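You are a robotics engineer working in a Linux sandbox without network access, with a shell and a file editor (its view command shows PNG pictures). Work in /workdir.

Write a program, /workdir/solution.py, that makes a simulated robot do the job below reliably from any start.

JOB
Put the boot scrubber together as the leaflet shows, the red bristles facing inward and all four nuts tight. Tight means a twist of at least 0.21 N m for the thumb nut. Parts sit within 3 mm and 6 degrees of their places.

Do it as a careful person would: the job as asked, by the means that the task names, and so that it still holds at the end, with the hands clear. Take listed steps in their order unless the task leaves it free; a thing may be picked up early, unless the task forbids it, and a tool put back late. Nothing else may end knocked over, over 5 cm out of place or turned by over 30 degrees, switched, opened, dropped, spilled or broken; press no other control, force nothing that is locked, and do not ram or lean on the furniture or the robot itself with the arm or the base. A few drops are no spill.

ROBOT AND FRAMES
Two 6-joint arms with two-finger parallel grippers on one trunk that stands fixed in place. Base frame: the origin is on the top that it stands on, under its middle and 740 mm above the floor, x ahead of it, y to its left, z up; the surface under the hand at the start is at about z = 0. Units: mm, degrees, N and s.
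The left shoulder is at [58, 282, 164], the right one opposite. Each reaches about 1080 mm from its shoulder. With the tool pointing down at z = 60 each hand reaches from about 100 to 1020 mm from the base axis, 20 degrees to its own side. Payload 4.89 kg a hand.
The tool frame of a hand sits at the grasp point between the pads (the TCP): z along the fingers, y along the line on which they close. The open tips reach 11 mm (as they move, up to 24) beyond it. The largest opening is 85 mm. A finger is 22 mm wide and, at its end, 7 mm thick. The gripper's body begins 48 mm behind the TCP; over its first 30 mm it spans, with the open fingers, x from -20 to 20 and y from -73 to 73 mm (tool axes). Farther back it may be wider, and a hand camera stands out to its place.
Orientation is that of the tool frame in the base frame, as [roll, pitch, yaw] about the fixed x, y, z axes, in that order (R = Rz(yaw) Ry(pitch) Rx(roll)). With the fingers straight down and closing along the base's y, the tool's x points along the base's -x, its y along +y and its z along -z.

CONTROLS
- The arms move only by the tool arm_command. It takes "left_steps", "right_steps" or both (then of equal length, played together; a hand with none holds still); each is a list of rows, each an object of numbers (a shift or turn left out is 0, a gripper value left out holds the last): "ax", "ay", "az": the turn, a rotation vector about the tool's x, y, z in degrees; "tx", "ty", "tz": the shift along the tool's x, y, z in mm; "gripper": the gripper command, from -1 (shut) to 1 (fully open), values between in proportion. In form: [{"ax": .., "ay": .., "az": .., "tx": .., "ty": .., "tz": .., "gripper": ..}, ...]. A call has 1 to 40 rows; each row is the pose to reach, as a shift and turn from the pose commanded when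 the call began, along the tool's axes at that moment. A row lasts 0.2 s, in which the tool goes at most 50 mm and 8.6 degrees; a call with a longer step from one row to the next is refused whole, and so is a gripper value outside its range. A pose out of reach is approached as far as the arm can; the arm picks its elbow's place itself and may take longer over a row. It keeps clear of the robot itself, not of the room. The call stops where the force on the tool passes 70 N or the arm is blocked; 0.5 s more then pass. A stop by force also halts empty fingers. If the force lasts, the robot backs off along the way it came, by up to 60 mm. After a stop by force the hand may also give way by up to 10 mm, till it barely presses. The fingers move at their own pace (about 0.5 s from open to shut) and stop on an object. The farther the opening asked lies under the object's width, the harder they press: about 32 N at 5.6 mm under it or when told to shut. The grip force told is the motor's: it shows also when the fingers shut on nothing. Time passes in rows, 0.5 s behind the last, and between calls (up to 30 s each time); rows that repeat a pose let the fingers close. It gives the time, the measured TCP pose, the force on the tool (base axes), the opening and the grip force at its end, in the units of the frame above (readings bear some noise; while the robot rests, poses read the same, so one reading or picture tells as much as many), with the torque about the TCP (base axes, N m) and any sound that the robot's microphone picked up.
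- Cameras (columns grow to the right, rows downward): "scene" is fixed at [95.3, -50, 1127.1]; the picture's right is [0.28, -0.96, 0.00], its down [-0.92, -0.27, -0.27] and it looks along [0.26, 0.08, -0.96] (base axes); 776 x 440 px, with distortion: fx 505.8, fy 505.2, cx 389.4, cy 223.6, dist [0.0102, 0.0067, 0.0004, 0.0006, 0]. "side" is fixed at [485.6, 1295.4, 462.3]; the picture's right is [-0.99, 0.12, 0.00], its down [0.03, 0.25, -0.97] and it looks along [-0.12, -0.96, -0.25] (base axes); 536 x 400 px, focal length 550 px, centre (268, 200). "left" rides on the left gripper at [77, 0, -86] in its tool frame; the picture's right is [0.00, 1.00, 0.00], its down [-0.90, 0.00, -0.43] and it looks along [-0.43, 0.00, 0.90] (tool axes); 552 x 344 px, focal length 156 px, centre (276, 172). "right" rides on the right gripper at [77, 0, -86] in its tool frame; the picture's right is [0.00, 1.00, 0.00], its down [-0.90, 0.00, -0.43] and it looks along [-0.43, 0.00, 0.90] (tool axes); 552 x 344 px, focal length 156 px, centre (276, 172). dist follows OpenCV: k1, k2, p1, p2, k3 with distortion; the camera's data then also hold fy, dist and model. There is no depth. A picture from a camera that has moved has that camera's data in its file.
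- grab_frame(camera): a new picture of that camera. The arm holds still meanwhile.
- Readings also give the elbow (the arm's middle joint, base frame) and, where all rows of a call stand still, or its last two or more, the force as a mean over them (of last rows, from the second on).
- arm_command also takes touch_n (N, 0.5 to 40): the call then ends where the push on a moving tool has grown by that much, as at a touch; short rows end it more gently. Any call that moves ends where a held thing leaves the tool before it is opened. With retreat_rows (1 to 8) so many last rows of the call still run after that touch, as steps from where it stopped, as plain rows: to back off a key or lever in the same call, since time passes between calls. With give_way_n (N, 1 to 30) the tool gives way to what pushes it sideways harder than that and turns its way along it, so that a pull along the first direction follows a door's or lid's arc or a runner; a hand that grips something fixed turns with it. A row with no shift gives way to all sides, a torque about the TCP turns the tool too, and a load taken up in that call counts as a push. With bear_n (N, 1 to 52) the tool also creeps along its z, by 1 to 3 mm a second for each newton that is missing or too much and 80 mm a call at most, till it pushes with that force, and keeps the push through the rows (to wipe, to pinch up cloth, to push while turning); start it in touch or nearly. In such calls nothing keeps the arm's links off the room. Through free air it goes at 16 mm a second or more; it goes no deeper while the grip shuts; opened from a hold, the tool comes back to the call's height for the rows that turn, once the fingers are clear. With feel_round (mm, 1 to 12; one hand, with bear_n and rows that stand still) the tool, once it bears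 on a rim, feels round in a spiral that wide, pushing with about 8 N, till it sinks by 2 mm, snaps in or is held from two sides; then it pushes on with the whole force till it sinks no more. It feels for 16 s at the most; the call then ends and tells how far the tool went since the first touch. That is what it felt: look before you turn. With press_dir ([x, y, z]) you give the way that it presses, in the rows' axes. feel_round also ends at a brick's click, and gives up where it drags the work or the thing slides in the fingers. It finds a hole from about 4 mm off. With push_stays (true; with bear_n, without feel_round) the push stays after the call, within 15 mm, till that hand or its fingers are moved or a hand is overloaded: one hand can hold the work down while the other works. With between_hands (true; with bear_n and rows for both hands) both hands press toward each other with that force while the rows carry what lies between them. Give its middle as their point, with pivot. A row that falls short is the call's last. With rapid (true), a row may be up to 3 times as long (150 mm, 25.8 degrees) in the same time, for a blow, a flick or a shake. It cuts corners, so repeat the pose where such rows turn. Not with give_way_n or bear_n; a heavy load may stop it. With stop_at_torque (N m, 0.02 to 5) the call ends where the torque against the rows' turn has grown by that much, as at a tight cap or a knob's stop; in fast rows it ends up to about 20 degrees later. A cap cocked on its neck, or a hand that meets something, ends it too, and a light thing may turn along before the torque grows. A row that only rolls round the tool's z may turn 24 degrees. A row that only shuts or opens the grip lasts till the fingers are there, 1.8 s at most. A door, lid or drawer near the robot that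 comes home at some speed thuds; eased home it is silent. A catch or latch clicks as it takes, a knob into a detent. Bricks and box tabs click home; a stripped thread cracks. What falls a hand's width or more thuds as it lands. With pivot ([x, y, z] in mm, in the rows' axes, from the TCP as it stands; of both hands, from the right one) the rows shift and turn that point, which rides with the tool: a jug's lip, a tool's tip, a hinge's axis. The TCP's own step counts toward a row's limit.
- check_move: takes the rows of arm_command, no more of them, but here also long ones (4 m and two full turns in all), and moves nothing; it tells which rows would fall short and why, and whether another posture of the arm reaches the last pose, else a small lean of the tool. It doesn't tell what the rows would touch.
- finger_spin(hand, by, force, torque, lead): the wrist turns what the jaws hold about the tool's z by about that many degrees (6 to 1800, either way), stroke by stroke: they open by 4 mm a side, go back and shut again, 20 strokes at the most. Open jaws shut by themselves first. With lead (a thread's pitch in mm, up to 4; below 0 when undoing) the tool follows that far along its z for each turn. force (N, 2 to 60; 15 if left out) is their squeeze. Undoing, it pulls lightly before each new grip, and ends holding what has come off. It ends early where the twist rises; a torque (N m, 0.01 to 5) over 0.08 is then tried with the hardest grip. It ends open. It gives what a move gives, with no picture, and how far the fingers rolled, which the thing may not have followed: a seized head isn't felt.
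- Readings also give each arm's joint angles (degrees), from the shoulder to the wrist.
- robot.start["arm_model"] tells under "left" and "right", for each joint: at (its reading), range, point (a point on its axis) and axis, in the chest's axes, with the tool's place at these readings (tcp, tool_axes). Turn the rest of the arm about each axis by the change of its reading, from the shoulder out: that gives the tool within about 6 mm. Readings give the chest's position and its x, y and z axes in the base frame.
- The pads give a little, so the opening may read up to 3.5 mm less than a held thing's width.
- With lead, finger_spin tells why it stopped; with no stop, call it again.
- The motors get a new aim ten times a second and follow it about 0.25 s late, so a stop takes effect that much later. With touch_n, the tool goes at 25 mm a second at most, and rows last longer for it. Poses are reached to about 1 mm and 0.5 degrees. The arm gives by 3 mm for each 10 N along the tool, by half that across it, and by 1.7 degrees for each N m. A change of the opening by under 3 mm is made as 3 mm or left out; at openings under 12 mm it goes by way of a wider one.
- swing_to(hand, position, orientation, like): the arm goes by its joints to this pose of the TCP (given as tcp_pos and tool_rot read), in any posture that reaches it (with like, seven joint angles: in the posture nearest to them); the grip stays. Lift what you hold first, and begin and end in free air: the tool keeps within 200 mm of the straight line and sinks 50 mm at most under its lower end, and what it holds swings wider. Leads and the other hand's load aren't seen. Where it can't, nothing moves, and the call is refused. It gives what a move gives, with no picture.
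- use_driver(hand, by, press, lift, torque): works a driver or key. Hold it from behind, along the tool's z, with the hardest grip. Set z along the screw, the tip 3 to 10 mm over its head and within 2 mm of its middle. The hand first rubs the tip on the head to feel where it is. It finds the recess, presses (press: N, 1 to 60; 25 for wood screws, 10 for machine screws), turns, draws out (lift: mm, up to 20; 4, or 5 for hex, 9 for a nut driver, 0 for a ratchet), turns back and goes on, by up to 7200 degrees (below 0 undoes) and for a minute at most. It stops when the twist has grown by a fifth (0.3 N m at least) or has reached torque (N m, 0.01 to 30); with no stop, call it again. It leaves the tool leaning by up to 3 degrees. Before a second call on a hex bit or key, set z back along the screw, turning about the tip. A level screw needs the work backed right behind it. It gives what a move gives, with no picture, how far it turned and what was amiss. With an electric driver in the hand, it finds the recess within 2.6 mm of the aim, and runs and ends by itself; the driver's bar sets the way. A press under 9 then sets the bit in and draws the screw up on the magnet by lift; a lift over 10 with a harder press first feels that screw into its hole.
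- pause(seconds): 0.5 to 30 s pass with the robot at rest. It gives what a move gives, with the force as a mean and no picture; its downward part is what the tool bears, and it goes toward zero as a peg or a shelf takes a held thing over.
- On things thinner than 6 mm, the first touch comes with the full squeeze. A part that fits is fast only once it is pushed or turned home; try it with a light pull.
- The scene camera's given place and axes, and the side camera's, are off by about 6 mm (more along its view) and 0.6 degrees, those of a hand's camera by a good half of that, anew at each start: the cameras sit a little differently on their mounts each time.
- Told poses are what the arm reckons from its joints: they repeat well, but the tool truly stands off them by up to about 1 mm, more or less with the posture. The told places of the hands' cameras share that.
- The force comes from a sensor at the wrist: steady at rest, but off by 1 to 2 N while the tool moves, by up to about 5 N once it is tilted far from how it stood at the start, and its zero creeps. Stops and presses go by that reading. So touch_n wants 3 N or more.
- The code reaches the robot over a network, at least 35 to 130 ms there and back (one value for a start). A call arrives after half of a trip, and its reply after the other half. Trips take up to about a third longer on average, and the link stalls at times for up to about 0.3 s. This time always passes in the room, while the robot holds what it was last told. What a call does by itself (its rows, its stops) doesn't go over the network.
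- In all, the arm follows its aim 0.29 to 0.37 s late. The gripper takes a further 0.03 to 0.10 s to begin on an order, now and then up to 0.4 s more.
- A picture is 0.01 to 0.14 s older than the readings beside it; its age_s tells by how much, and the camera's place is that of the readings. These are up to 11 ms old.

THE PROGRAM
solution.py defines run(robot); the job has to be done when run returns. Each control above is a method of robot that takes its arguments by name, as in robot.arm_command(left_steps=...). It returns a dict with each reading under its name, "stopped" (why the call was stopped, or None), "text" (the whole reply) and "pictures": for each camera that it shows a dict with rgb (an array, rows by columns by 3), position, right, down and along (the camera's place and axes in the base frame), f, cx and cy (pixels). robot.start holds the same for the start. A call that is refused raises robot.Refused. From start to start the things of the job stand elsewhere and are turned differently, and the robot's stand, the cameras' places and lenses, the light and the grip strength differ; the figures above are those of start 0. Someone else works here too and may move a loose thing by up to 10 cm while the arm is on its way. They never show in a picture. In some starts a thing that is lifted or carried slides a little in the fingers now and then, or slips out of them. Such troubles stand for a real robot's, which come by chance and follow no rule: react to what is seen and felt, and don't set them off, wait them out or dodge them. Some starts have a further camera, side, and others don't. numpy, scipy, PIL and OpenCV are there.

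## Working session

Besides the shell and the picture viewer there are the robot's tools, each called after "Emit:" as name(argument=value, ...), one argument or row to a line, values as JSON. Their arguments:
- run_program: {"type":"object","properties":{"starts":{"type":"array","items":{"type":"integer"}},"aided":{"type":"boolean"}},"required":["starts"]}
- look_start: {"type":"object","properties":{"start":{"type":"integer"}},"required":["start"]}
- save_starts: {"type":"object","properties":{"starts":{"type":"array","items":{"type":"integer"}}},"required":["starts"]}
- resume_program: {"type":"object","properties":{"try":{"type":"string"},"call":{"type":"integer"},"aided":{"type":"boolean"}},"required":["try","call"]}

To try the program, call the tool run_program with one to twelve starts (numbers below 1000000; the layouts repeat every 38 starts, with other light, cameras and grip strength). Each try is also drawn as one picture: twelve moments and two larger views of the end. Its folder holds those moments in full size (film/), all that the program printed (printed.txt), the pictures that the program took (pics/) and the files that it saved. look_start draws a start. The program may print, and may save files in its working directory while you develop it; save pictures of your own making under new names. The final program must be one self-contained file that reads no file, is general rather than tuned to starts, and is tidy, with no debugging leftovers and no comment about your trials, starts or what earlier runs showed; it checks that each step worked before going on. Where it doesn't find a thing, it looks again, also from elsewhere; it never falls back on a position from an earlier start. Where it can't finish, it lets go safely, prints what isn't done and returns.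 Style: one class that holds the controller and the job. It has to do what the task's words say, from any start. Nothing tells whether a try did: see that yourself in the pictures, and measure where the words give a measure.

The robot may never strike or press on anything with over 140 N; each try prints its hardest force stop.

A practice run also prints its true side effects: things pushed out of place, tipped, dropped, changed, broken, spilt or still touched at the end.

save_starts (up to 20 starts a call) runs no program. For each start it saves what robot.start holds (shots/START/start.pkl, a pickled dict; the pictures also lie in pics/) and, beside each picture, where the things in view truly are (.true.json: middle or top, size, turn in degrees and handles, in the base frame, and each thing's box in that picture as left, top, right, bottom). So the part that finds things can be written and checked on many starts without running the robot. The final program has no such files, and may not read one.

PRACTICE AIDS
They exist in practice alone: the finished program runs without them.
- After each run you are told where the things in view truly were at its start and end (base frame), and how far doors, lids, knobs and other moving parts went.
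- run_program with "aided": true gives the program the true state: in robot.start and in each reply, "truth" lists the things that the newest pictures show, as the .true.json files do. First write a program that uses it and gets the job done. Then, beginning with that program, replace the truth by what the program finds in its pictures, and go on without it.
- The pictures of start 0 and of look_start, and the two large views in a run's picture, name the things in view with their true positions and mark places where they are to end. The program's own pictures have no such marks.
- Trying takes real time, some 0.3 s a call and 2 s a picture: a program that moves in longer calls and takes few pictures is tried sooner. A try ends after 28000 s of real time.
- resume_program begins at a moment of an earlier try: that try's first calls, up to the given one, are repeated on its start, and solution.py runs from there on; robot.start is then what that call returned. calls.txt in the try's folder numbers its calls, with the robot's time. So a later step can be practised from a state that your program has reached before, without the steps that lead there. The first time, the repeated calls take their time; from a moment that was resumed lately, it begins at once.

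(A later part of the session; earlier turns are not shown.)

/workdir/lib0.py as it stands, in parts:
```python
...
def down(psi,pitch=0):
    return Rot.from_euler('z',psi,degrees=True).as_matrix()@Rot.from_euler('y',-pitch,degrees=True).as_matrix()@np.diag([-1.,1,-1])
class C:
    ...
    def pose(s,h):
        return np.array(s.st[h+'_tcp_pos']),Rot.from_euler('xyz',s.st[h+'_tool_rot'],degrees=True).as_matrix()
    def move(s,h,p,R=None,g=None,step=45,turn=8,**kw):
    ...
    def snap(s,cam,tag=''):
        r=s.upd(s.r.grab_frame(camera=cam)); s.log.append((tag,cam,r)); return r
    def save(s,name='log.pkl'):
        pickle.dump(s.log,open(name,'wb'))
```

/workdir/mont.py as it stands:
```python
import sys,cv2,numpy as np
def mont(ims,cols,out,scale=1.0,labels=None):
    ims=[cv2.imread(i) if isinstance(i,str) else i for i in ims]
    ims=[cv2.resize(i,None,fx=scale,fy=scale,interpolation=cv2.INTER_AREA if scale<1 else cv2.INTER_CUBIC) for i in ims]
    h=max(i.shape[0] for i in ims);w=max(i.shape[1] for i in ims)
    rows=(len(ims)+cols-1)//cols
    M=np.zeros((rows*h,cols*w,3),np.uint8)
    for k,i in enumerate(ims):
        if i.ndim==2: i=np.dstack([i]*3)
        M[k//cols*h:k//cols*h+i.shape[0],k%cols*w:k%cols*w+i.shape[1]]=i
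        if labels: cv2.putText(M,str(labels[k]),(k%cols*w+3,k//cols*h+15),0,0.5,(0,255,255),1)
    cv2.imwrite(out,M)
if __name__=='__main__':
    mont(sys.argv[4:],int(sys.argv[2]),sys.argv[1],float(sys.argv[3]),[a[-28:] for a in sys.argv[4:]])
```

View /workdir/v/a.png

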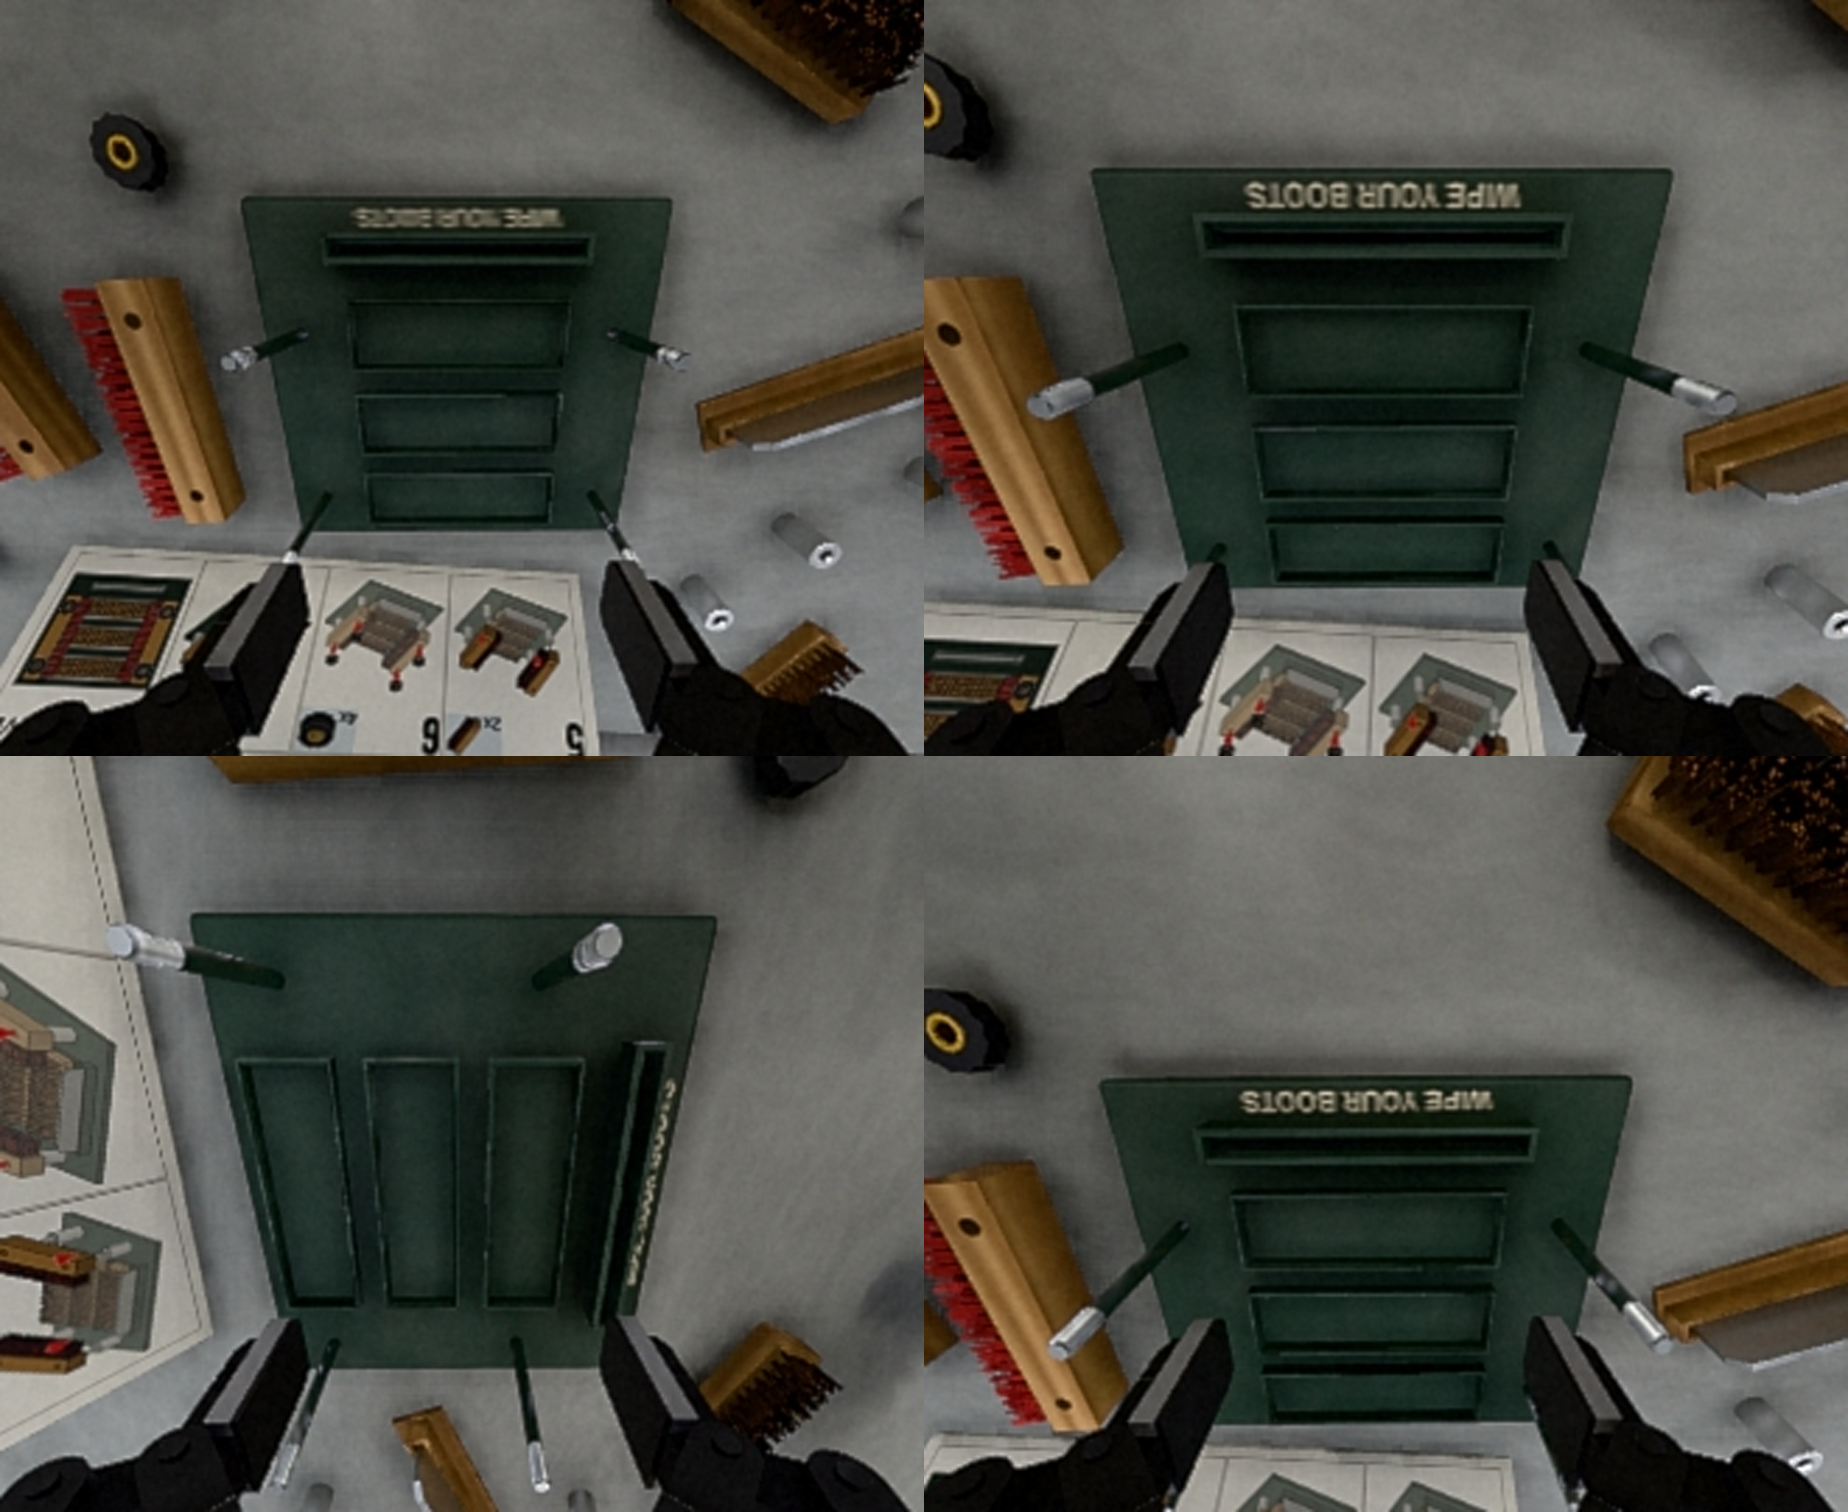

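View /workdir/v/b.png

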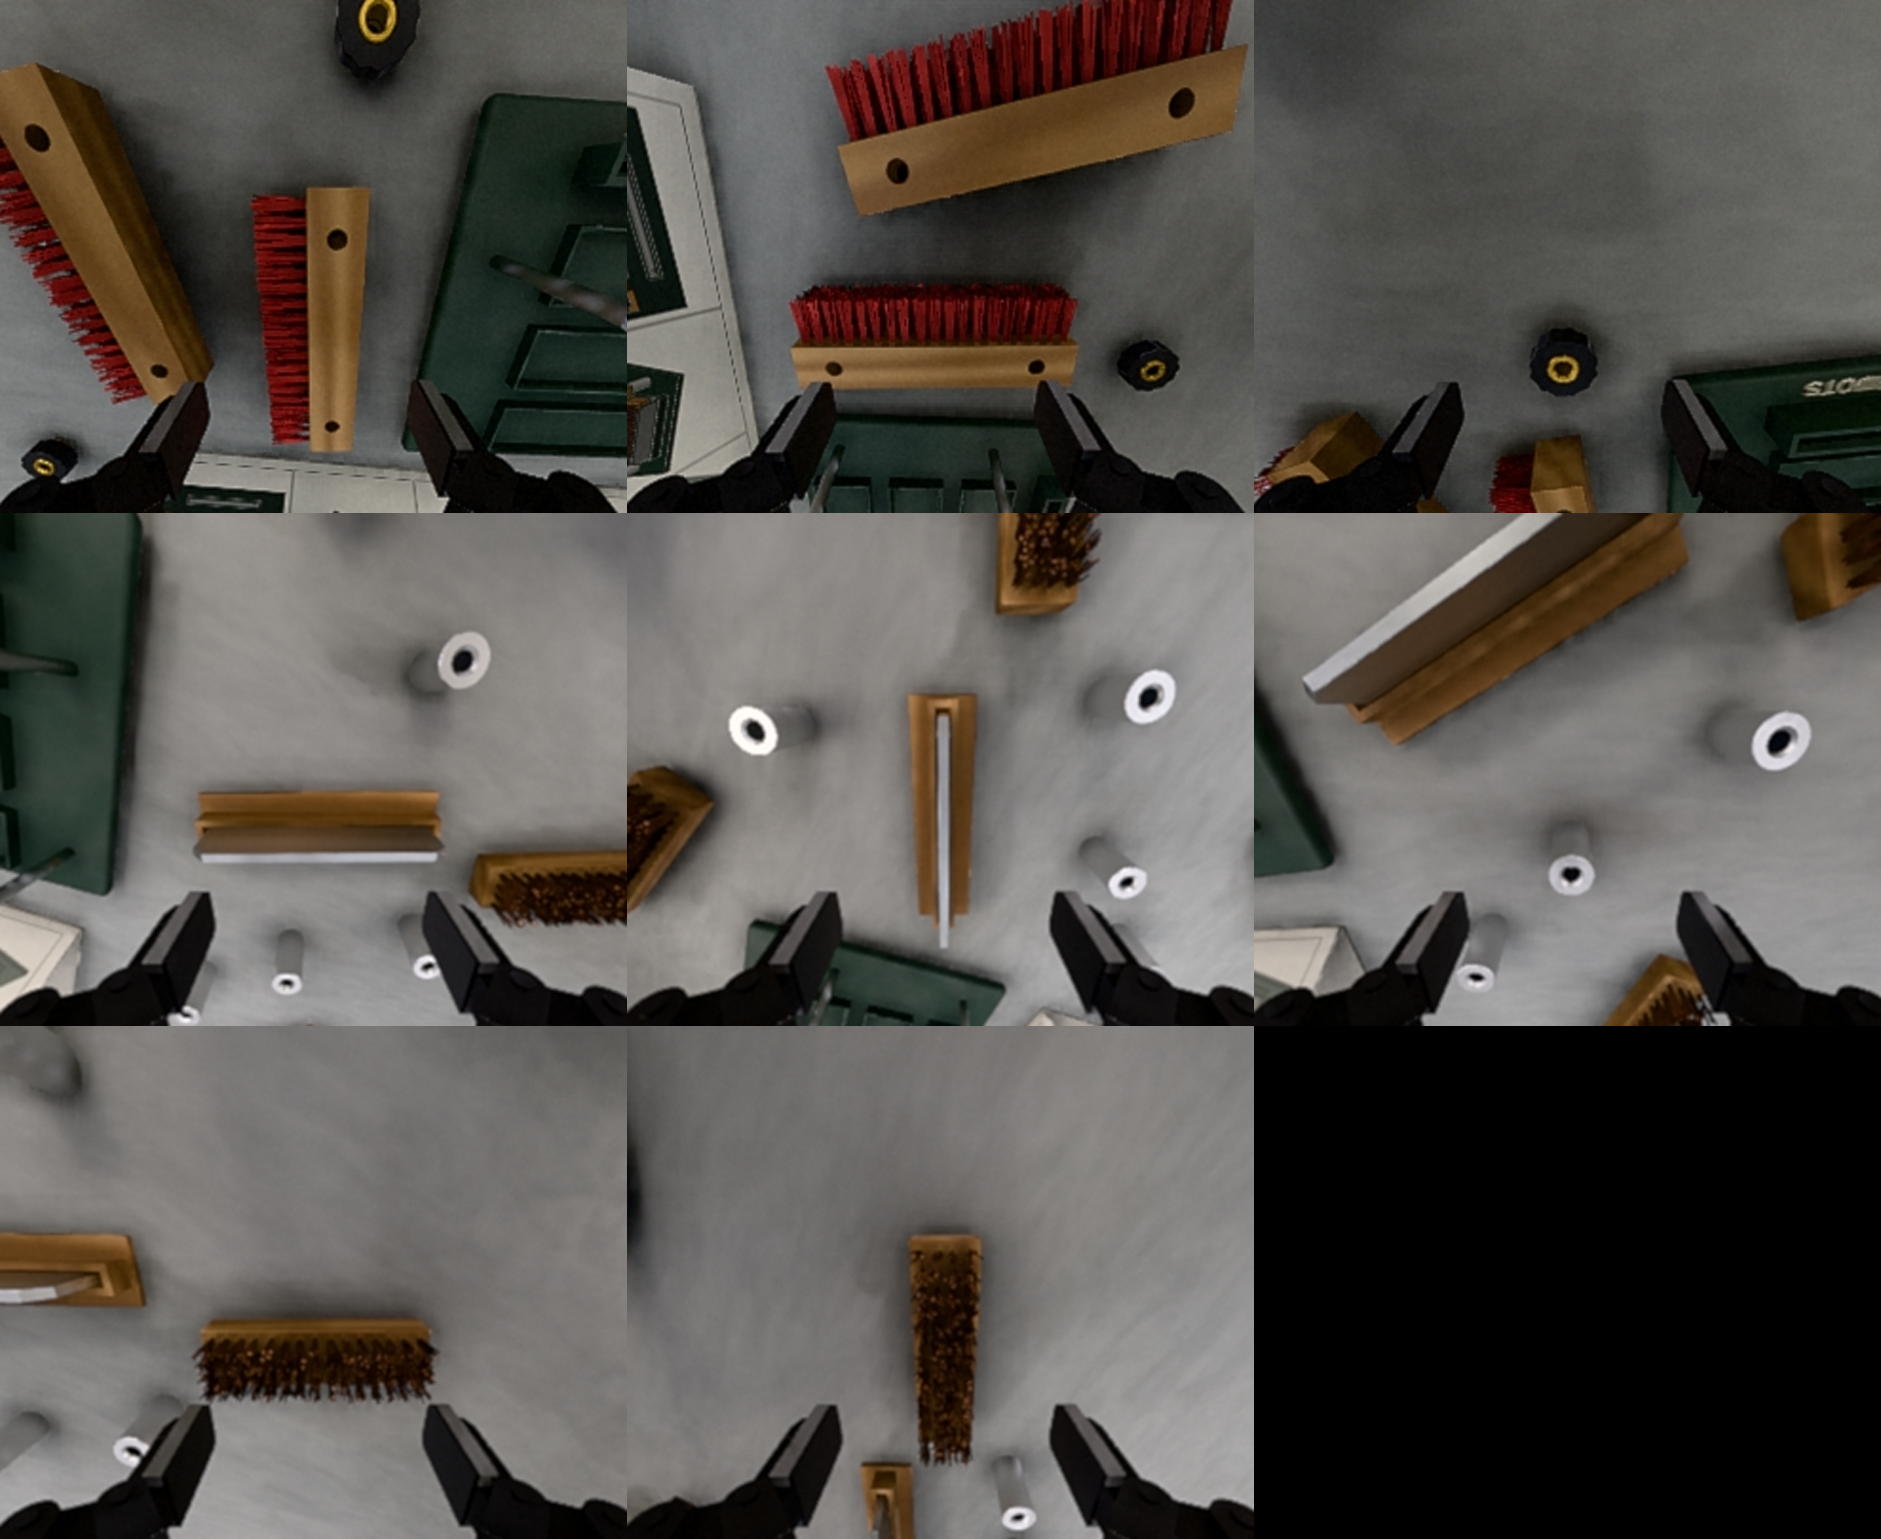

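```bash
cd /workdir; cat > geo.py <<'E'
import numpy as np,cv2,pickle
from scipy.spatial.transform import Rotation as Rot
from scipy.optimize import least_squares
np.set_printoptions(suppress=True,linewidth=200,precision=2)
class Cam:
    def __init__(s,p,fix=np.zeros(6)):
        s.p=p; s.rgb=p['rgb']; R=np.array([p['right'],p['down'],p['along']]).T
        u,_,v=np.linalg.svd(R); s.R0=u@v; s.t0=np.array(p['position'],float); s.f=p['f']; s.c=np.array([p['cx'],p['cy']])-0.5; s.set(fix)
    def set(s,fix):
        s.R=s.R0@Rot.from_rotvec(fix[3:6],degrees=True).as_matrix(); s.t=s.t0+s.R0@fix[:3]; return s
    def proj(s,P):
        q=(np.asarray(P,float)-s.t)@s.R; return q[...,:2]/q[...,2:]*s.f+s.c
    def back(s,uv,z):
        uv=np.asarray(uv,float); d=np.concatenate([(uv-s.c)/s.f,np.ones(uv.shape[:-1]+(1,))],-1)@s.R.T
        return s.t+d*((z-s.t[2])/d[...,2:])
    def rect(s,o,ex,ey,xs,ys):
        P=np.array(o)+xs[None,:,None]*np.array(ex)+ys[:,None,None]*np.array(ey)
        uv=s.proj(P).astype(np.float32); return cv2.remap(s.rgb,uv[...,0],uv[...,1],cv2.INTER_CUBIC)
E
cat > t1.py <<'E'
from geo import *
L=pickle.load(open('runs/003_start0/log.pkl','rb'))
V=[Cam(r['pictures'][c]) for _,c,r in L][9:13]
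print(L[9][2]['pictures']['right']['position'],L[9][2]['pictures']['right']['down'],L[9][2].keys())
off=[(0,0),(924,0),(0,756),(924,756)]
obs={ # clicked in the montage
 'c1':[(243,198),(1091,169),(716,916),(1100,1078)],'c2':[(672,199),(1673,170),None,(1633,1077)],
 'c3':[(302,529),None,(191,914),None],
 't1':[(234,363),(1043,405),(607,939),(1059,1349)],'t2':[(677,362),(1721,403),(541,1486),(1662,1345)],'t3':[None,None,(123,941),None],
 'f1':[(303,334),(1182,350),(541,982),(1183,1225)],'f2':[(612,333),(1586,348),(517,1340),(1556,1224)],'f3':[(328,495),(1221,549),(277,981),None],'f4':[(591,493),(1549,546),(333,1341),None],
 's1':[(322,236),(1195,215),(670,1043),(1196,1131)],'s2':[(595,235),(1572,215),None,(1538,1130)],'s3':[(325,264),(1201,258),(623,1043),(1201,1163)],'s4':[(592,263),(1566,257),(589,1322),(1533,1162)],
 'p1':[(347,300),(1235,305),(586,1058),(1230,1192)],'p2':[(571,300),(1532,305),(558,1309),(1506,1191)],'p3':[(353,371),(1246,397),(490,1058),(1240,1269)],
 'q1':[(356,394),(1252,426),(462,1058),(1246,1290)],'q3':[(362,452),(1260,499),(364,1058),(1255,1353)],
 'r1':[(365,472),(1265,520),(335,1058),(1260,1372)],'r3':[(369,523),(1273,583),(236,1058),None],'r4':[(551,521),(1498,581),(286,1309),None]}
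def px(k,p): return np.array([(p[0]-off[k][0]+.5)/2.8-.5+110,(p[1]-off[k][1]+.5)/2.8-.5])
names=list(obs)
def res(x):
    for v in V:v.set(x[:6])
    r=[x[:3]/3*.3,x[3:6]/.35*.3]
    for i,n in enumerate(names):
        for k,p in enumerate(obs[n]):
            if p: r.append(V[k].proj(x[6+3*i:9+3*i])-px(k,p))
        if n[0]=='t': r.append([(x[8+3*i]-114)])
    return np.concatenate(r)
x0=np.r_[np.zeros(6),np.concatenate([[V[k].back(px(k,p),114 if n[0]=='t' else 15) for k,p in enumerate(obs[n]) if p][0] for n in names])]
s=least_squares(res,x0);print(s.x[:6],np.std(s.fun))
Rb=Rot.from_euler('z',-83,degrees=True).as_matrix()
for i,n in enumerate(names): print(n,(s.x[6+3*i:9+3*i]-[392,-10,0])@Rb)
E
python3 t1.py
```

```text
[324.3 -18.9 307.2] [0.9  0.11 0.43] dict_keys(['stopped', 'text', 'taken', 'truth', 'pictures'])
[ 0.92 -1.39 -3.24  0.1   0.67  0.03] 0.4541739883838704
c1 [ 123.91 -110.66   12.61]
c2 [-123.73 -111.03   13.76]
c3 [122.99 111.32  13.31]
t1 [ 99.13 -36.26 113.67]
t2 [-98.36 -36.71 114.3 ]
t3 [ 98.19  78.84 114.  ]
f1 [ 98.94 -37.08  15.99]
f2 [-98.96 -37.83  16.9 ]
f3 [98.09 78.42 18.  ]
f4 [-100.53   79.14   14.97]
s1 [ 74.7  -91.09  35.55]
s2 [-74.71 -91.55  37.38]
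s3 [ 76.18 -75.35  30.13]
s4 [-76.45 -76.9   31.32]
p1 [ 67.86 -58.22  24.01]
p2 [-67.55 -58.49  25.94]
p3 [ 68.32 -15.36  24.78]
q1 [67.68 -1.46 24.54]
q3 [68.1  41.54 24.57]
r1 [67.43 55.4  24.48]
r3 [67.57 99.39 24.6 ]
r4 [-70.59 100.86  21.55]
```

```bash
cd /workdir; cat lib0.py > solution.py; cat >> solution.py <<'E'
def run(robot):
    c=C(robot)
    def over(h,xy,z,psi,tag,safe=None):
        R=down(psi); p=np.r_[xy,z]-R@np.array([77,0,0.])
        if safe:
            c.move(h,[*c.pose(h)[0][:2],safe]); c.move(h,[*p[:2],safe],R)
        c.move(h,p,R); robot.pause(seconds=0.5); c.snap(h,tag)
    Rb=Rot.from_euler('z',-83,degrees=True).as_matrix()[:2,:2]; B=lambda x,y: np.array([392,-10])+Rb@[x,y]
    h='right'
    c.move(h,[400,-95,300])
    for (x,y),psi in (((100,-37),7),((100,79),97),((-100,79),142),((-100,-37),52),((-100,-37),-83),((100,79),-38),((0,-83),7),((0,20),97),((0,-83),97),((0,20),-83)):
        over(h,B(x,y),145,psi,'base')
    for (x,y),psi in (((0,-83),7),((0,-58),7),((0,-10),7)):
        over(h,B(x,y),55,psi,'baselow',145 if y==-83 else None)
    for i,(xy,psi,z) in enumerate((([370,-205],10,65),([427,-200],10,65),([427,-200],-80,65),([427,-290],100,65),([440,-230],130,110))):
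        over(h,xy,z,psi,'side',150 if i==0 else None)
    for i,(xy,psi,z) in enumerate((([283,-205],-90,35),([283,-205],-30,55),([200,-205],0,35),([283,-205],170,55),([200,-205],90,25))):
        over(h,xy,z,psi,'nut',150)
    c.move(h,[200,-200,200],down(0));c.move(h,[300,-400,300],down(0))
    h='left'
    for (x,y),psi in (((100,-37),7),((100,79),97),((-100,79),-38),((-100,-37),-83),((0,20),-128)):
        over(h,B(x,y),145,psi,'base',200 if psi==7 else None)
    for i,(xy,psi,z) in enumerate((([474,272],-90,80),([474,272],0,80),([474,272],90,80),([365,242],117,85),([365,242],27,85),([365,242],-63,85),([181,128],-109,70),([181,128],-19,70),([200,185],71,70),([130,150],71,25),([255,257],0,75))):
        over(h,xy,z,psi,'lparts',150)
    c.save()
E
```

```text
(no output)
```

Emit:
run_program(
  starts=[0],
  aided=true,
)

```text
start 0: the program ran to its end; ended at 193 s after 158 calls; force stops 0; side effects: none; picture: runs/004_start0/film.png
truly, at the start (base frame, mm): boot scrubber base middle [392.0, -10.0, 57.0], turned -83.0 degrees; sole brush middle [181.0, 128.0, 23.0], turned -109.0 degrees; sole brush middle [636.0, 327.0, 23.0], turned 155.0 degrees; sole brush middle [320.0, 425.0, 23.0], turned 118.0 degrees; mud plate middle [365.0, 242.0, 32.0], turned -63.0 degrees; side brush middle [427.0, -208.0, 18.0], turned -80.0 degrees; side brush middle [408.0, -324.0, 18.0], turned -68.0 degrees; spacer sleeve middle [543.0, 217.0, 23.0], turned 104.0 degrees; spacer sleeve middle [474.0, 272.0, 23.0], turned -42.0 degrees; spacer sleeve middle [414.0, 354.0, 23.0], turned -66.0 degrees; spacer sleeve middle [255.0, 257.0, 23.0], turned -134.0 degrees; thumb nut middle [87.0, -144.0, 10.0], turned 69.0 degrees; thumb nut middle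 [576.0, -390.0, 10.0], turned 50.0 degrees; thumb nut middle [283.0, -205.0, 10.0], turned -177.0 degrees; thumb nut middle [303.0, -463.0, 10.0], turned -107.0 degrees; leaflet middle [645.0, -95.0, 133.0], turned -88.0 degrees
truly, at the end (base frame, mm): boot scrubber base middle [392.0, -10.0, 57.0], turned -83.0 degrees; sole brush middle [181.0, 128.0, 23.0], turned -109.0 degrees; sole brush middle [636.0, 327.0, 23.0], turned 155.0 degrees; sole brush middle [320.0, 425.0, 23.0], turned 118.0 degrees; mud plate middle [365.0, 242.0, 32.0], turned -63.0 degrees; side brush middle [427.0, -208.0, 18.0], turned -80.0 degrees; side brush middle [408.0, -324.0, 18.0], turned -68.0 degrees; spacer sleeve middle [543.0, 217.0, 23.0], turned 104.0 degrees; spacer sleeve middle [474.0, 272.0, 23.0], turned -42.0 degrees; spacer sleeve middle [414.0, 354.0, 23.0], turned -66.0 degrees; spacer sleeve middle [255.0, 257.0, 23.0], turned -134.0 degrees; thumb nut middle [87.0, -144.0, 10.0], turned 69.0 degrees; thumb nut middle [576.0, -390.0, 10.0], turned 50.0 degrees; thumb nut middle [283.0, -205.0, 10.0], turned -177.0 degrees; thumb nut middle [303.0, -463.0, 10.0], turned -107.0 degrees; slotted holder middle [365.0, 242.0, 12.0], turned -63.0 degrees
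0.0 []
move left [330.  310.6  85. ] err [-0.3 -0.2  0.9] [-0.2 -0.   0.2] None t 150.1 F [0.1, -0.6, 0.7] w 85.1 0.1 []
move left [329.7 310.4 150. ] err [-0.5 -0.2 -0.3] [ 0.  -0.2  0. ] None t 152.3 F [0.5, -0.1, -0.3] w 85.1 0.1 []
move left [433.6 277.  150. ] err [ 0.7  0.2 -0.9] [ 0.2  0.7 -0. ] None t 155.3 F [0.1, -0.1, -0.2] w 85.1 0.1 []
move left [433.6 277.   85. ] err [0.1 0.2 0.4] [-0.1 -0.2  0.1] None t 156.4 F [-0.1, 0.1, 0.1] w 85.1 0.1 []
move left [433.7 277.2 150. ] err [-0.2  0.1 -0.4] [-0.  -0.1 -0. ] None t 158.5 F [0.1, -0.5, -0.4] w 85.1 0.1 []
move left [400.  173.4 150. ] err [ 0.  -0.4 -0.4] [ 0.4  0.  -0.2] None t 161.6 F [0.5, 0.1, 0.2] w 85.1 0.1 []
move left [400.  173.4  85. ] err [-0.5 -0.8  0.6] [-0.  -0.1 -0.1] None t 162.7 F [0.5, 0.0, 0.0] w 85.1 0.1 []
move left [399.5 172.6 150. ] err [0.1 1.  0.2] [-0.4  0.  -0. ] None t 164.8 F [0.1, -0.3, -0.1] w 85.1 0.0 []
move left [155.9  55.2 150. ] err [-0.3 -0.4 -0.5] [ 0.3 -0.1 -0.2] None t 166.8 F [0.5, -0.7, -0.4] w 85.1 0.1 []
move left [155.9  55.2  70. ] err [ 0.6 -0.4  0.1] [-0.1  0.1  0.3] None t 167.9 F [-0.2, -0.4, -0.2] w 85.1 0.0 []
move left [156.5  54.8 150. ] err [-0.3  0.4 -0.1] [-0.2 -0.   0.1] None t 170.1 F [0.3, -0.3, -0.2] w 85.1 0.0 []
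move left [253.8 102.9 150. ] err [ 0.4 -0.1  0.1] [ 0.3  0.1 -0.1] None t 173.3 F [-0.1, -0.3, 0.4] w 85.1 0.1 []
move left [253.8 102.9  70. ] err [-0.1 -0.8  0. ] [-0.1 -0.1 -0.2] None t 174.3 F [0.5, -0.4, -0.2] w 85.1 0.1 []
move left [253.7 102.1 150. ] err [0.4 0.6 0.1] [-0.2 -0.2 -0. ] None t 176.5 F [-0.2, -0.8, -0.1] w 85.1 0.0 []
move left [225.1 257.8 150. ] err [-1.2 -0.3  0. ] [0.2 0.2 0.4] None t 179.5 F [0.3, -0.9, 0.3] w 85.1 0.1 []
move left [225.1 257.8  70. ] err [0.5 0.2 0.6] [ 0.1  0.2 -0.1] None t 180.6 F [0.1, -0.4, -0.1] w 85.1 0.1 []
move left [225.6 258.  150. ] err [-0.3 -0.4 -0.7] [-0.1 -0.3 -0. ] None t 182.8 F [0.5, -0.9, -0.8] w 85.1 0.0 []
move left [155.1 222.8 150. ] err [-0.7  0.6  0.6] [ 0.2 -0.2 -0.1] None t 183.8 F [0.2, -0.4, 0.2] w 85.1 0.0 []
move left [155.1 222.8  25. ] err [-0.5 -0.4 34.3] [ 0.   0.1 -0.1] None t 185.1 F [0.3, -0.2, 0.2] w 85.1 0.1 []
move left [154.6 222.4 150. ] err [ 0.2 -0.1 -0.3] [-0.1 -0.2  0. ] None t 187.4 F [0.3, -1.0, 0.0] w 85.1 0.0 []
move left [332. 257. 150.] err [-0.8  0.3 -0.9] [0.1 0.4 0.2] None t 190.7 F [0.3, -0.1, -0.2] w 85.1 0.0 []
move left [332. 257.  75.] err [0.5 0.4 0.2] [-0.2 -0.1 -0.3] None t 191.8 F [0.6, 0.0, 0.5] w 85.1 0.1 []
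```

```bash
cd /workdir; ls runs
```

```text
003_start0
004_start0
```

```bash
cd /workdir; python3 -c "
from mont import *
import pickle
L=pickle.load(open('runs/004_start0/log.pkl','rb'))
g=lambda im:(255*(im[...,::-1]/255.)**0.7).astype(np.uint8)
ims=[g(r['pictures'][c]['rgb']) for t,c,r in L]
mont([i[58:138,236:316] for i in ims[:6]+ims[23:27]+[ims[18],ims[19],ims[21],ims[28],ims[29],ims[30],ims[38]]]+[ims[20][140:220,236:316]],6,'v/a.png',3.8)
mont([ims[i][:230,130:422] for i in (10,11,12,8)],2,'v/b.png',3)
"
```

```text
(no output)
```

View /workdir/v/a.png

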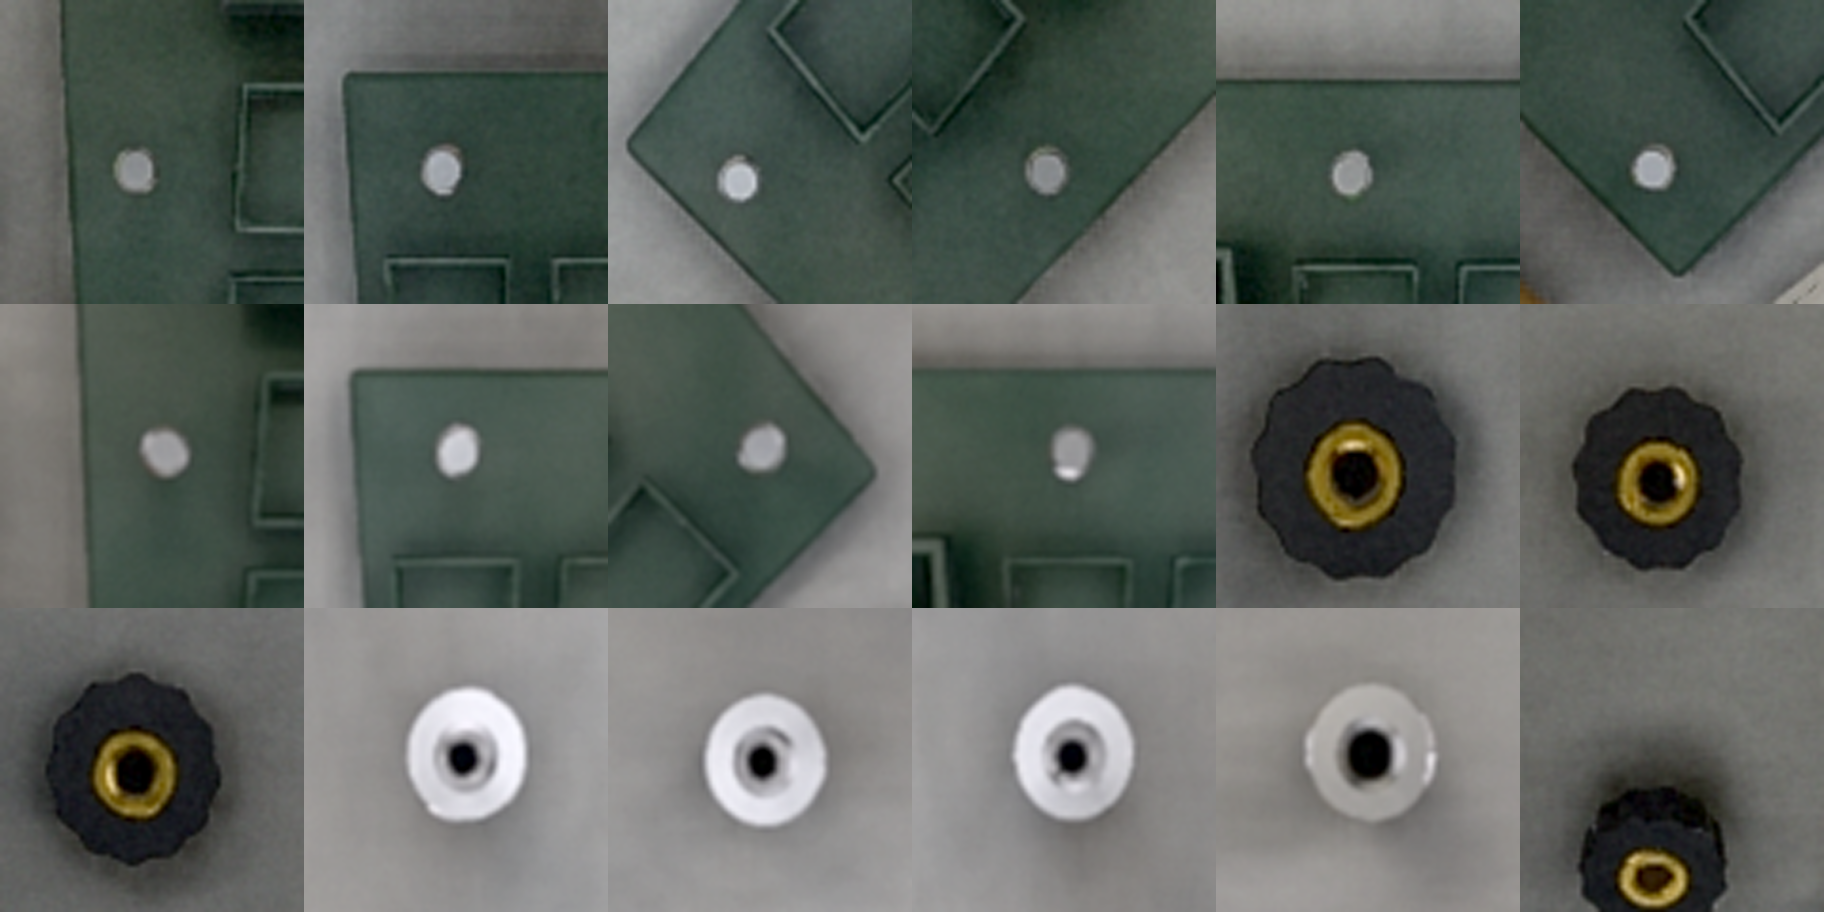

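View /workdir/v/b.png

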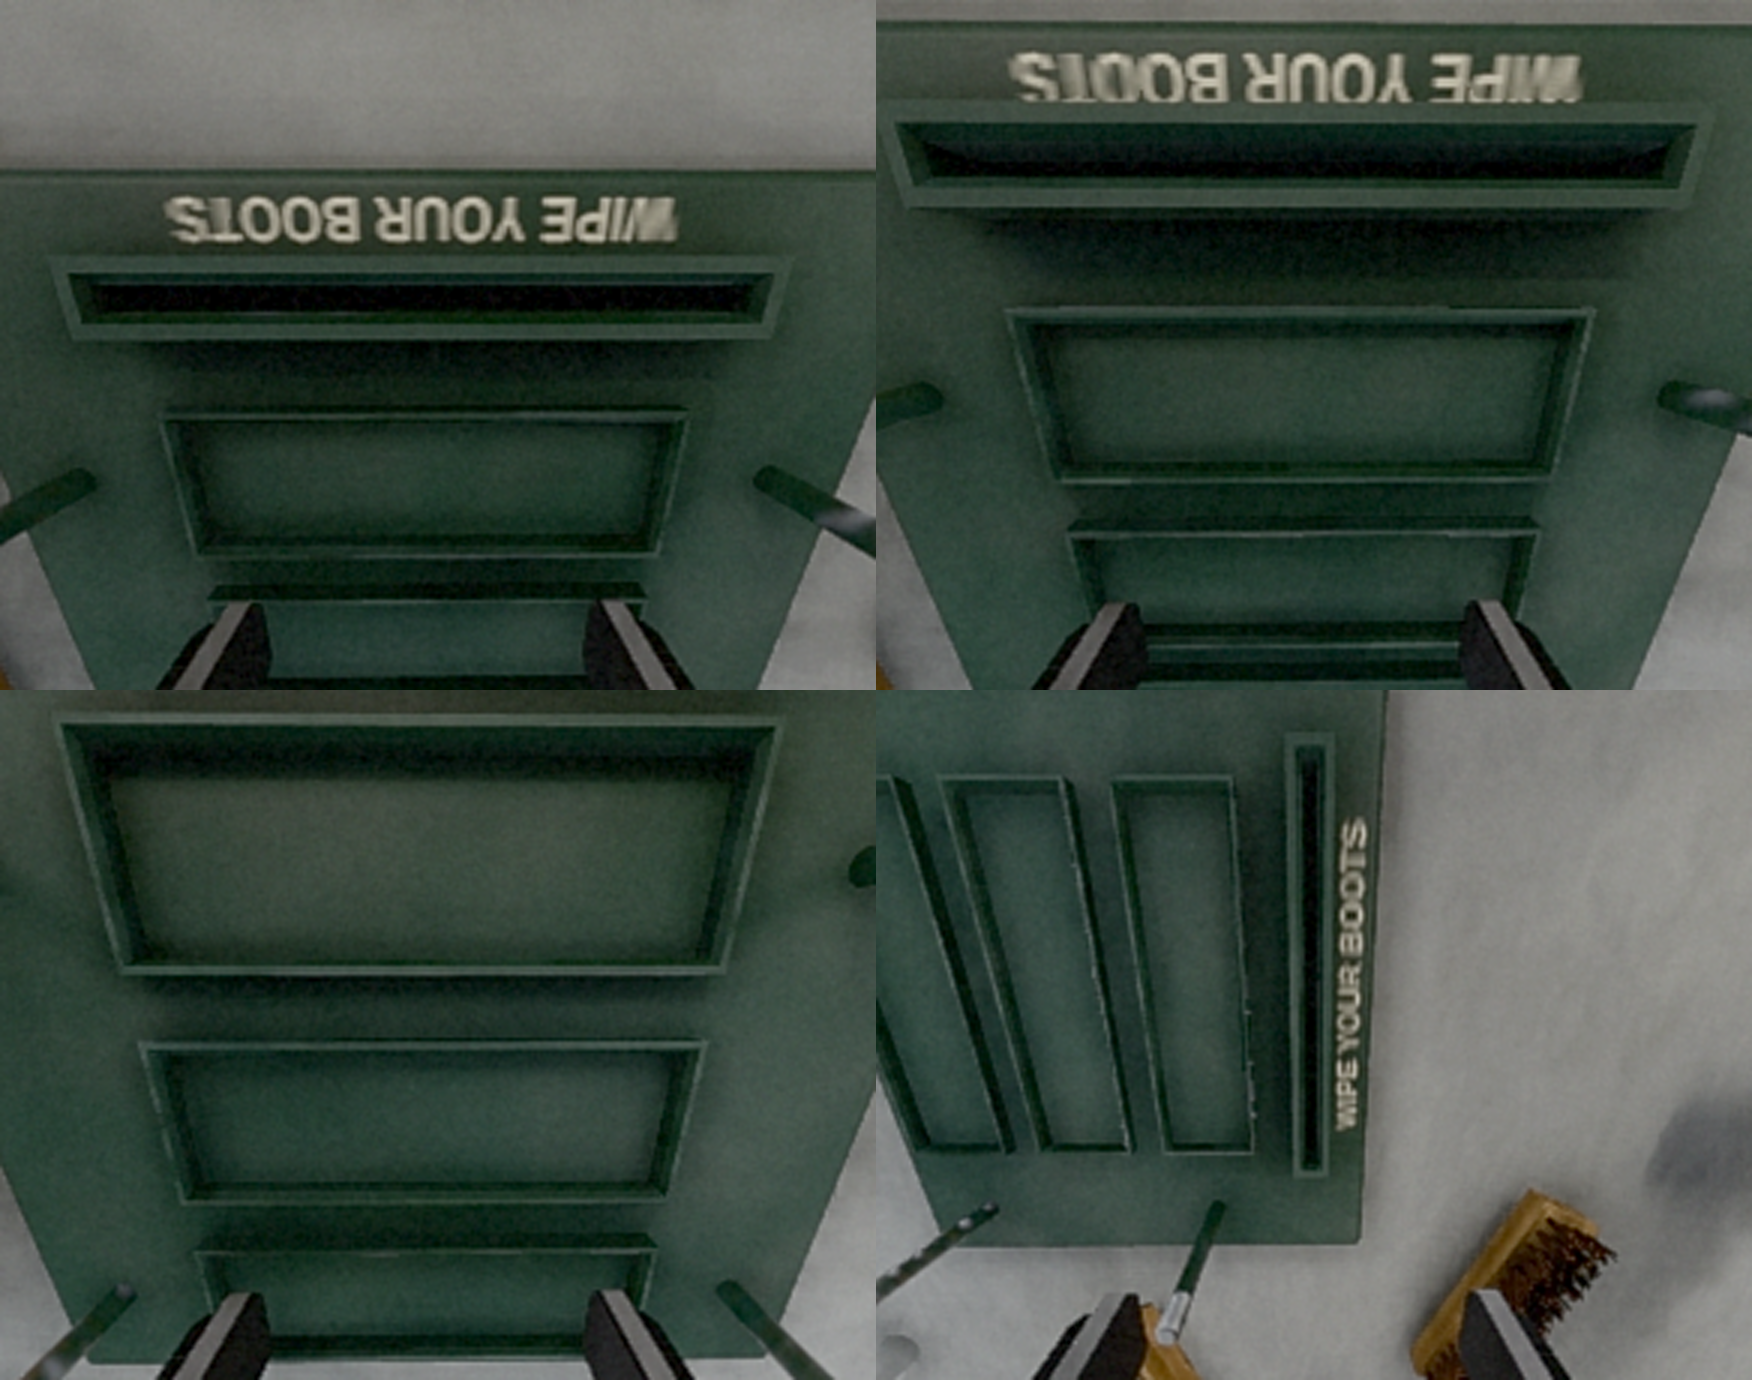

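```bash
cd /workdir; cat > t2.py <<'E'
from geo import *
from scipy.ndimage import map_coordinates as mc, gaussian_filter as gf
L=pickle.load(open('runs/004_start0/log.pkl','rb'))
idx=[i for i,(t,c,r) in enumerate(L) if t.startswith('base')]
V=[Cam(L[i][2]['pictures'][L[i][1]]) for i in idx]; H=[int(L[i][1]=='left') for i in idx]
P=dict(rx=0,ry=0,rz=0,ra=0,rb=0,rc=0,lx=0,ly=0,lz=0,la=0,lb=0,lc=0,x=392,y=-10,yaw=-83,hx=124,hy=111.5,hz=13,sx=99,sy0=-37,sy1=79,sz=114,px=68,py=21.5,pz=24.5,p0=-37,p1=20,p2=77.5,ky=-83,kx=72.5,kw=5,kz=36,df=0,ex=0,qx=0)
P.update(rx=.9,ry=-1.4,rz=-3,ra=.1,rb=.67)
K=list(P)
def W(p,q):
    return np.asarray(q,float)@Rot.from_euler('z',p['yaw'],degrees=True).as_matrix().T+[p['x'],p['y'],0]
def rectpts(cx,cy,hx,hy,z,nx,ny):
    o=[]
    for s in(-1,1):
        for u in np.linspace(-.9,.9,nx): o.append(([cx+u*hx,cy+s*hy,z],[0,s,0]))
        for u in np.linspace(-.8,.8,ny)*(ny>1): o.append(([cx+s*hx,cy+u*hy,z],[s,0,0]))
    return o
def model(p):
    o=[(a,b,'out') for a,b in rectpts(p['ex'],0,p['hx'],p['hy'],p['hz'],16,16)]
    for k in('p0','p1','p2'): o+=[(a,b,'ridge') for a,b in rectpts(p['qx'],p[k],p['px'],p['py'],p['pz'],8,4)]
    o+=[(a,b,'out') for a,b in rectpts(p['qx'],p['ky'],p['kx'],p['kw'],p['kz'],10,1)]
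    return np.array([a for a,b,c in o]),np.array([b for a,b,c in o]),[c for a,b,c in o]
def studs(p): return W(p,[[s*p['sx'],p[y],p['sz']] for s in(-1,1) for y in('sy0','sy1')])
def setc(p):
    for v,h in zip(V,H):
        v.set(np.array([p['rl'[h]+k] for k in 'xyzabc'])); v.f=v.p['f']+p['df']
for it,rng in enumerate((6,4,2.5,2,2)):
    setc(P); M,N,T=model(P); O=[];S=[]
    for k,v in enumerate(V):
        g=v.rgb.astype(float).mean(-1)
        Tn=np.cross(N,[0,0,1]); ss=np.arange(-rng,rng+.01,.1)
        Q=M[:,None,None]+N[:,None,None]*ss[None,:,None,None]+Tn[:,None,None]*np.linspace(-3,3,7)[None,None,:,None]
        uv=v.proj(W(P,Q)); pr=mc(g,[uv[...,1],uv[...,0]],order=3).mean(-1)
        for i in range(len(M)):
            c=uv[i,len(ss)//2,3]
            if not(8<c[0]<544 and 8<c[1]<192):continue
            d=gf(pr[i],5,order=1,mode='nearest') if T[i]=='out' else gf(pr[i],3,mode='nearest')
            j=d.argmax()
            if 2<j<len(ss)-3: O.append((k,i,uv[i,j,3]))
        for i,s in enumerate(studs(P)):
            if np.hypot(*(s-v.t)[:2])<12:
                xs=np.arange(-12,12.01,.2); im=v.rect(s,[1,0,0],[0,1,0],xs,xs)[...,0].astype(float)
                bg=np.median(im); w=im>(bg+np.percentile(im,97))/2
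                y,x=np.nonzero(w); S.append((k,i,v.proj(s+[xs[x].mean(),xs[y].mean(),0]),2*np.sqrt(w.sum()*.04/np.pi)))
    Ok=np.array([o[0] for o in O]);Oi=np.array([o[1] for o in O]);Ou=np.array([o[2] for o in O])
    def res(x,show=False):
        p=dict(zip(K,x)); setc(p); M,N,_=model(p); Mw=W(p,M); Nw=W(p,N)-W(p,[0,0,0]); r=[]
        for k,v in enumerate(V):
            m=Ok==k; i=Oi[m]; r.append(((v.back(Ou[m],Mw[i,2:])-Mw[i])*Nw[i]).sum(1))
        st=studs(p)
        for k,i,uv,dia in S:
            r.append(3*(V[k].back(uv,p['sz'])-st[i])[:2])
            if show: print(k,i,r[-1]/3,dia)
        r.append([(p['sz']-114)*5,p['df']*DF]); r.append(x[:12]*.05)
        return np.concatenate(r)
    DF=10
    s=least_squares(res,[P[k] for k in K],loss='soft_l1',f_scale=.3); P=dict(zip(K,s.x))
print({k:round(float(v),2) for k,v in P.items()},np.median(abs(s.fun))); res(s.x,True)
pickle.dump(P,open('cal0.pkl','wb'))
DF=0
s=least_squares(res,[P[k] for k in K],loss='soft_l1',f_scale=.3); P=dict(zip(K,s.x))
print({k:round(float(v),2) for k,v in P.items()},np.median(abs(s.fun)))
E
python3 t2.py
```

```text
{'rx': 1.78, 'ry': -4.15, 'rz': -3.15, 'ra': -0.3, 'rb': 0.51, 'rc': 0.16, 'lx': -0.84, 'ly': 0.16, 'lz': 1.65, 'la': 0.19, 'lb': 0.15, 'lc': 0.06, 'x': 392.04, 'y': -9.89, 'yaw': -82.98, 'hx': 124.57, 'hy': 111.99, 'hz': 12.81, 'sx': 99.98, 'sy0': -37.24, 'sy1': 78.76, 'sz': 114.0, 'px': 67.85, 'py': 20.81, 'pz': 24.45, 'p0': -37.38, 'p1': 20.55, 'p2': 78.59, 'ky': -85.5, 'kx': 72.43, 'kw': 4.67, 'kz': 34.95, 'df': 0.03, 'ex': -0.12, 'qx': -0.07} 0.1165632104764154
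0 2 [ 0.06 -0.22] 7.064771061656448
1 3 [0.06 0.26] 7.079174279587698
2 1 [0.03 0.16] 6.721200714694033
3 0 [-0.01 -0.  ] 7.064771061656448
4 0 [0.21 0.68] 7.207508128694316
5 3 [0.01 0.16] 6.826460820755288
13 2 [-0.04 -0.  ] 7.382049343824855
14 3 [-0.07 -0.13] 7.161430643518958
15 1 [-0.05 -0.18] 7.323172101230795
16 0 [-0.15 -0.64] 7.368238201056433
{'rx': 1.77, 'ry': -4.25, 'rz': -3.13, 'ra': -0.3, 'rb': 0.52, 'rc': 0.16, 'lx': -0.84, 'ly': 0.02, 'lz': 1.63, 'la': 0.18, 'lb': 0.15, 'lc': 0.06, 'x': 392.04, 'y': -9.9, 'yaw': -82.98, 'hx': 124.57, 'hy': 111.98, 'hz': 12.59, 'sx': 99.98, 'sy0': -37.27, 'sy1': 78.75, 'sz': 114.0, 'px': 67.85, 'py': 20.81, 'pz': 24.23, 'p0': -37.38, 'p1': 20.55, 'p2': 78.59, 'ky': -85.51, 'kx': 72.45, 'kw': 4.67, 'kz': 34.71, 'df': 0.2, 'ex': -0.13, 'qx': -0.09} 0.15511832843153306
```

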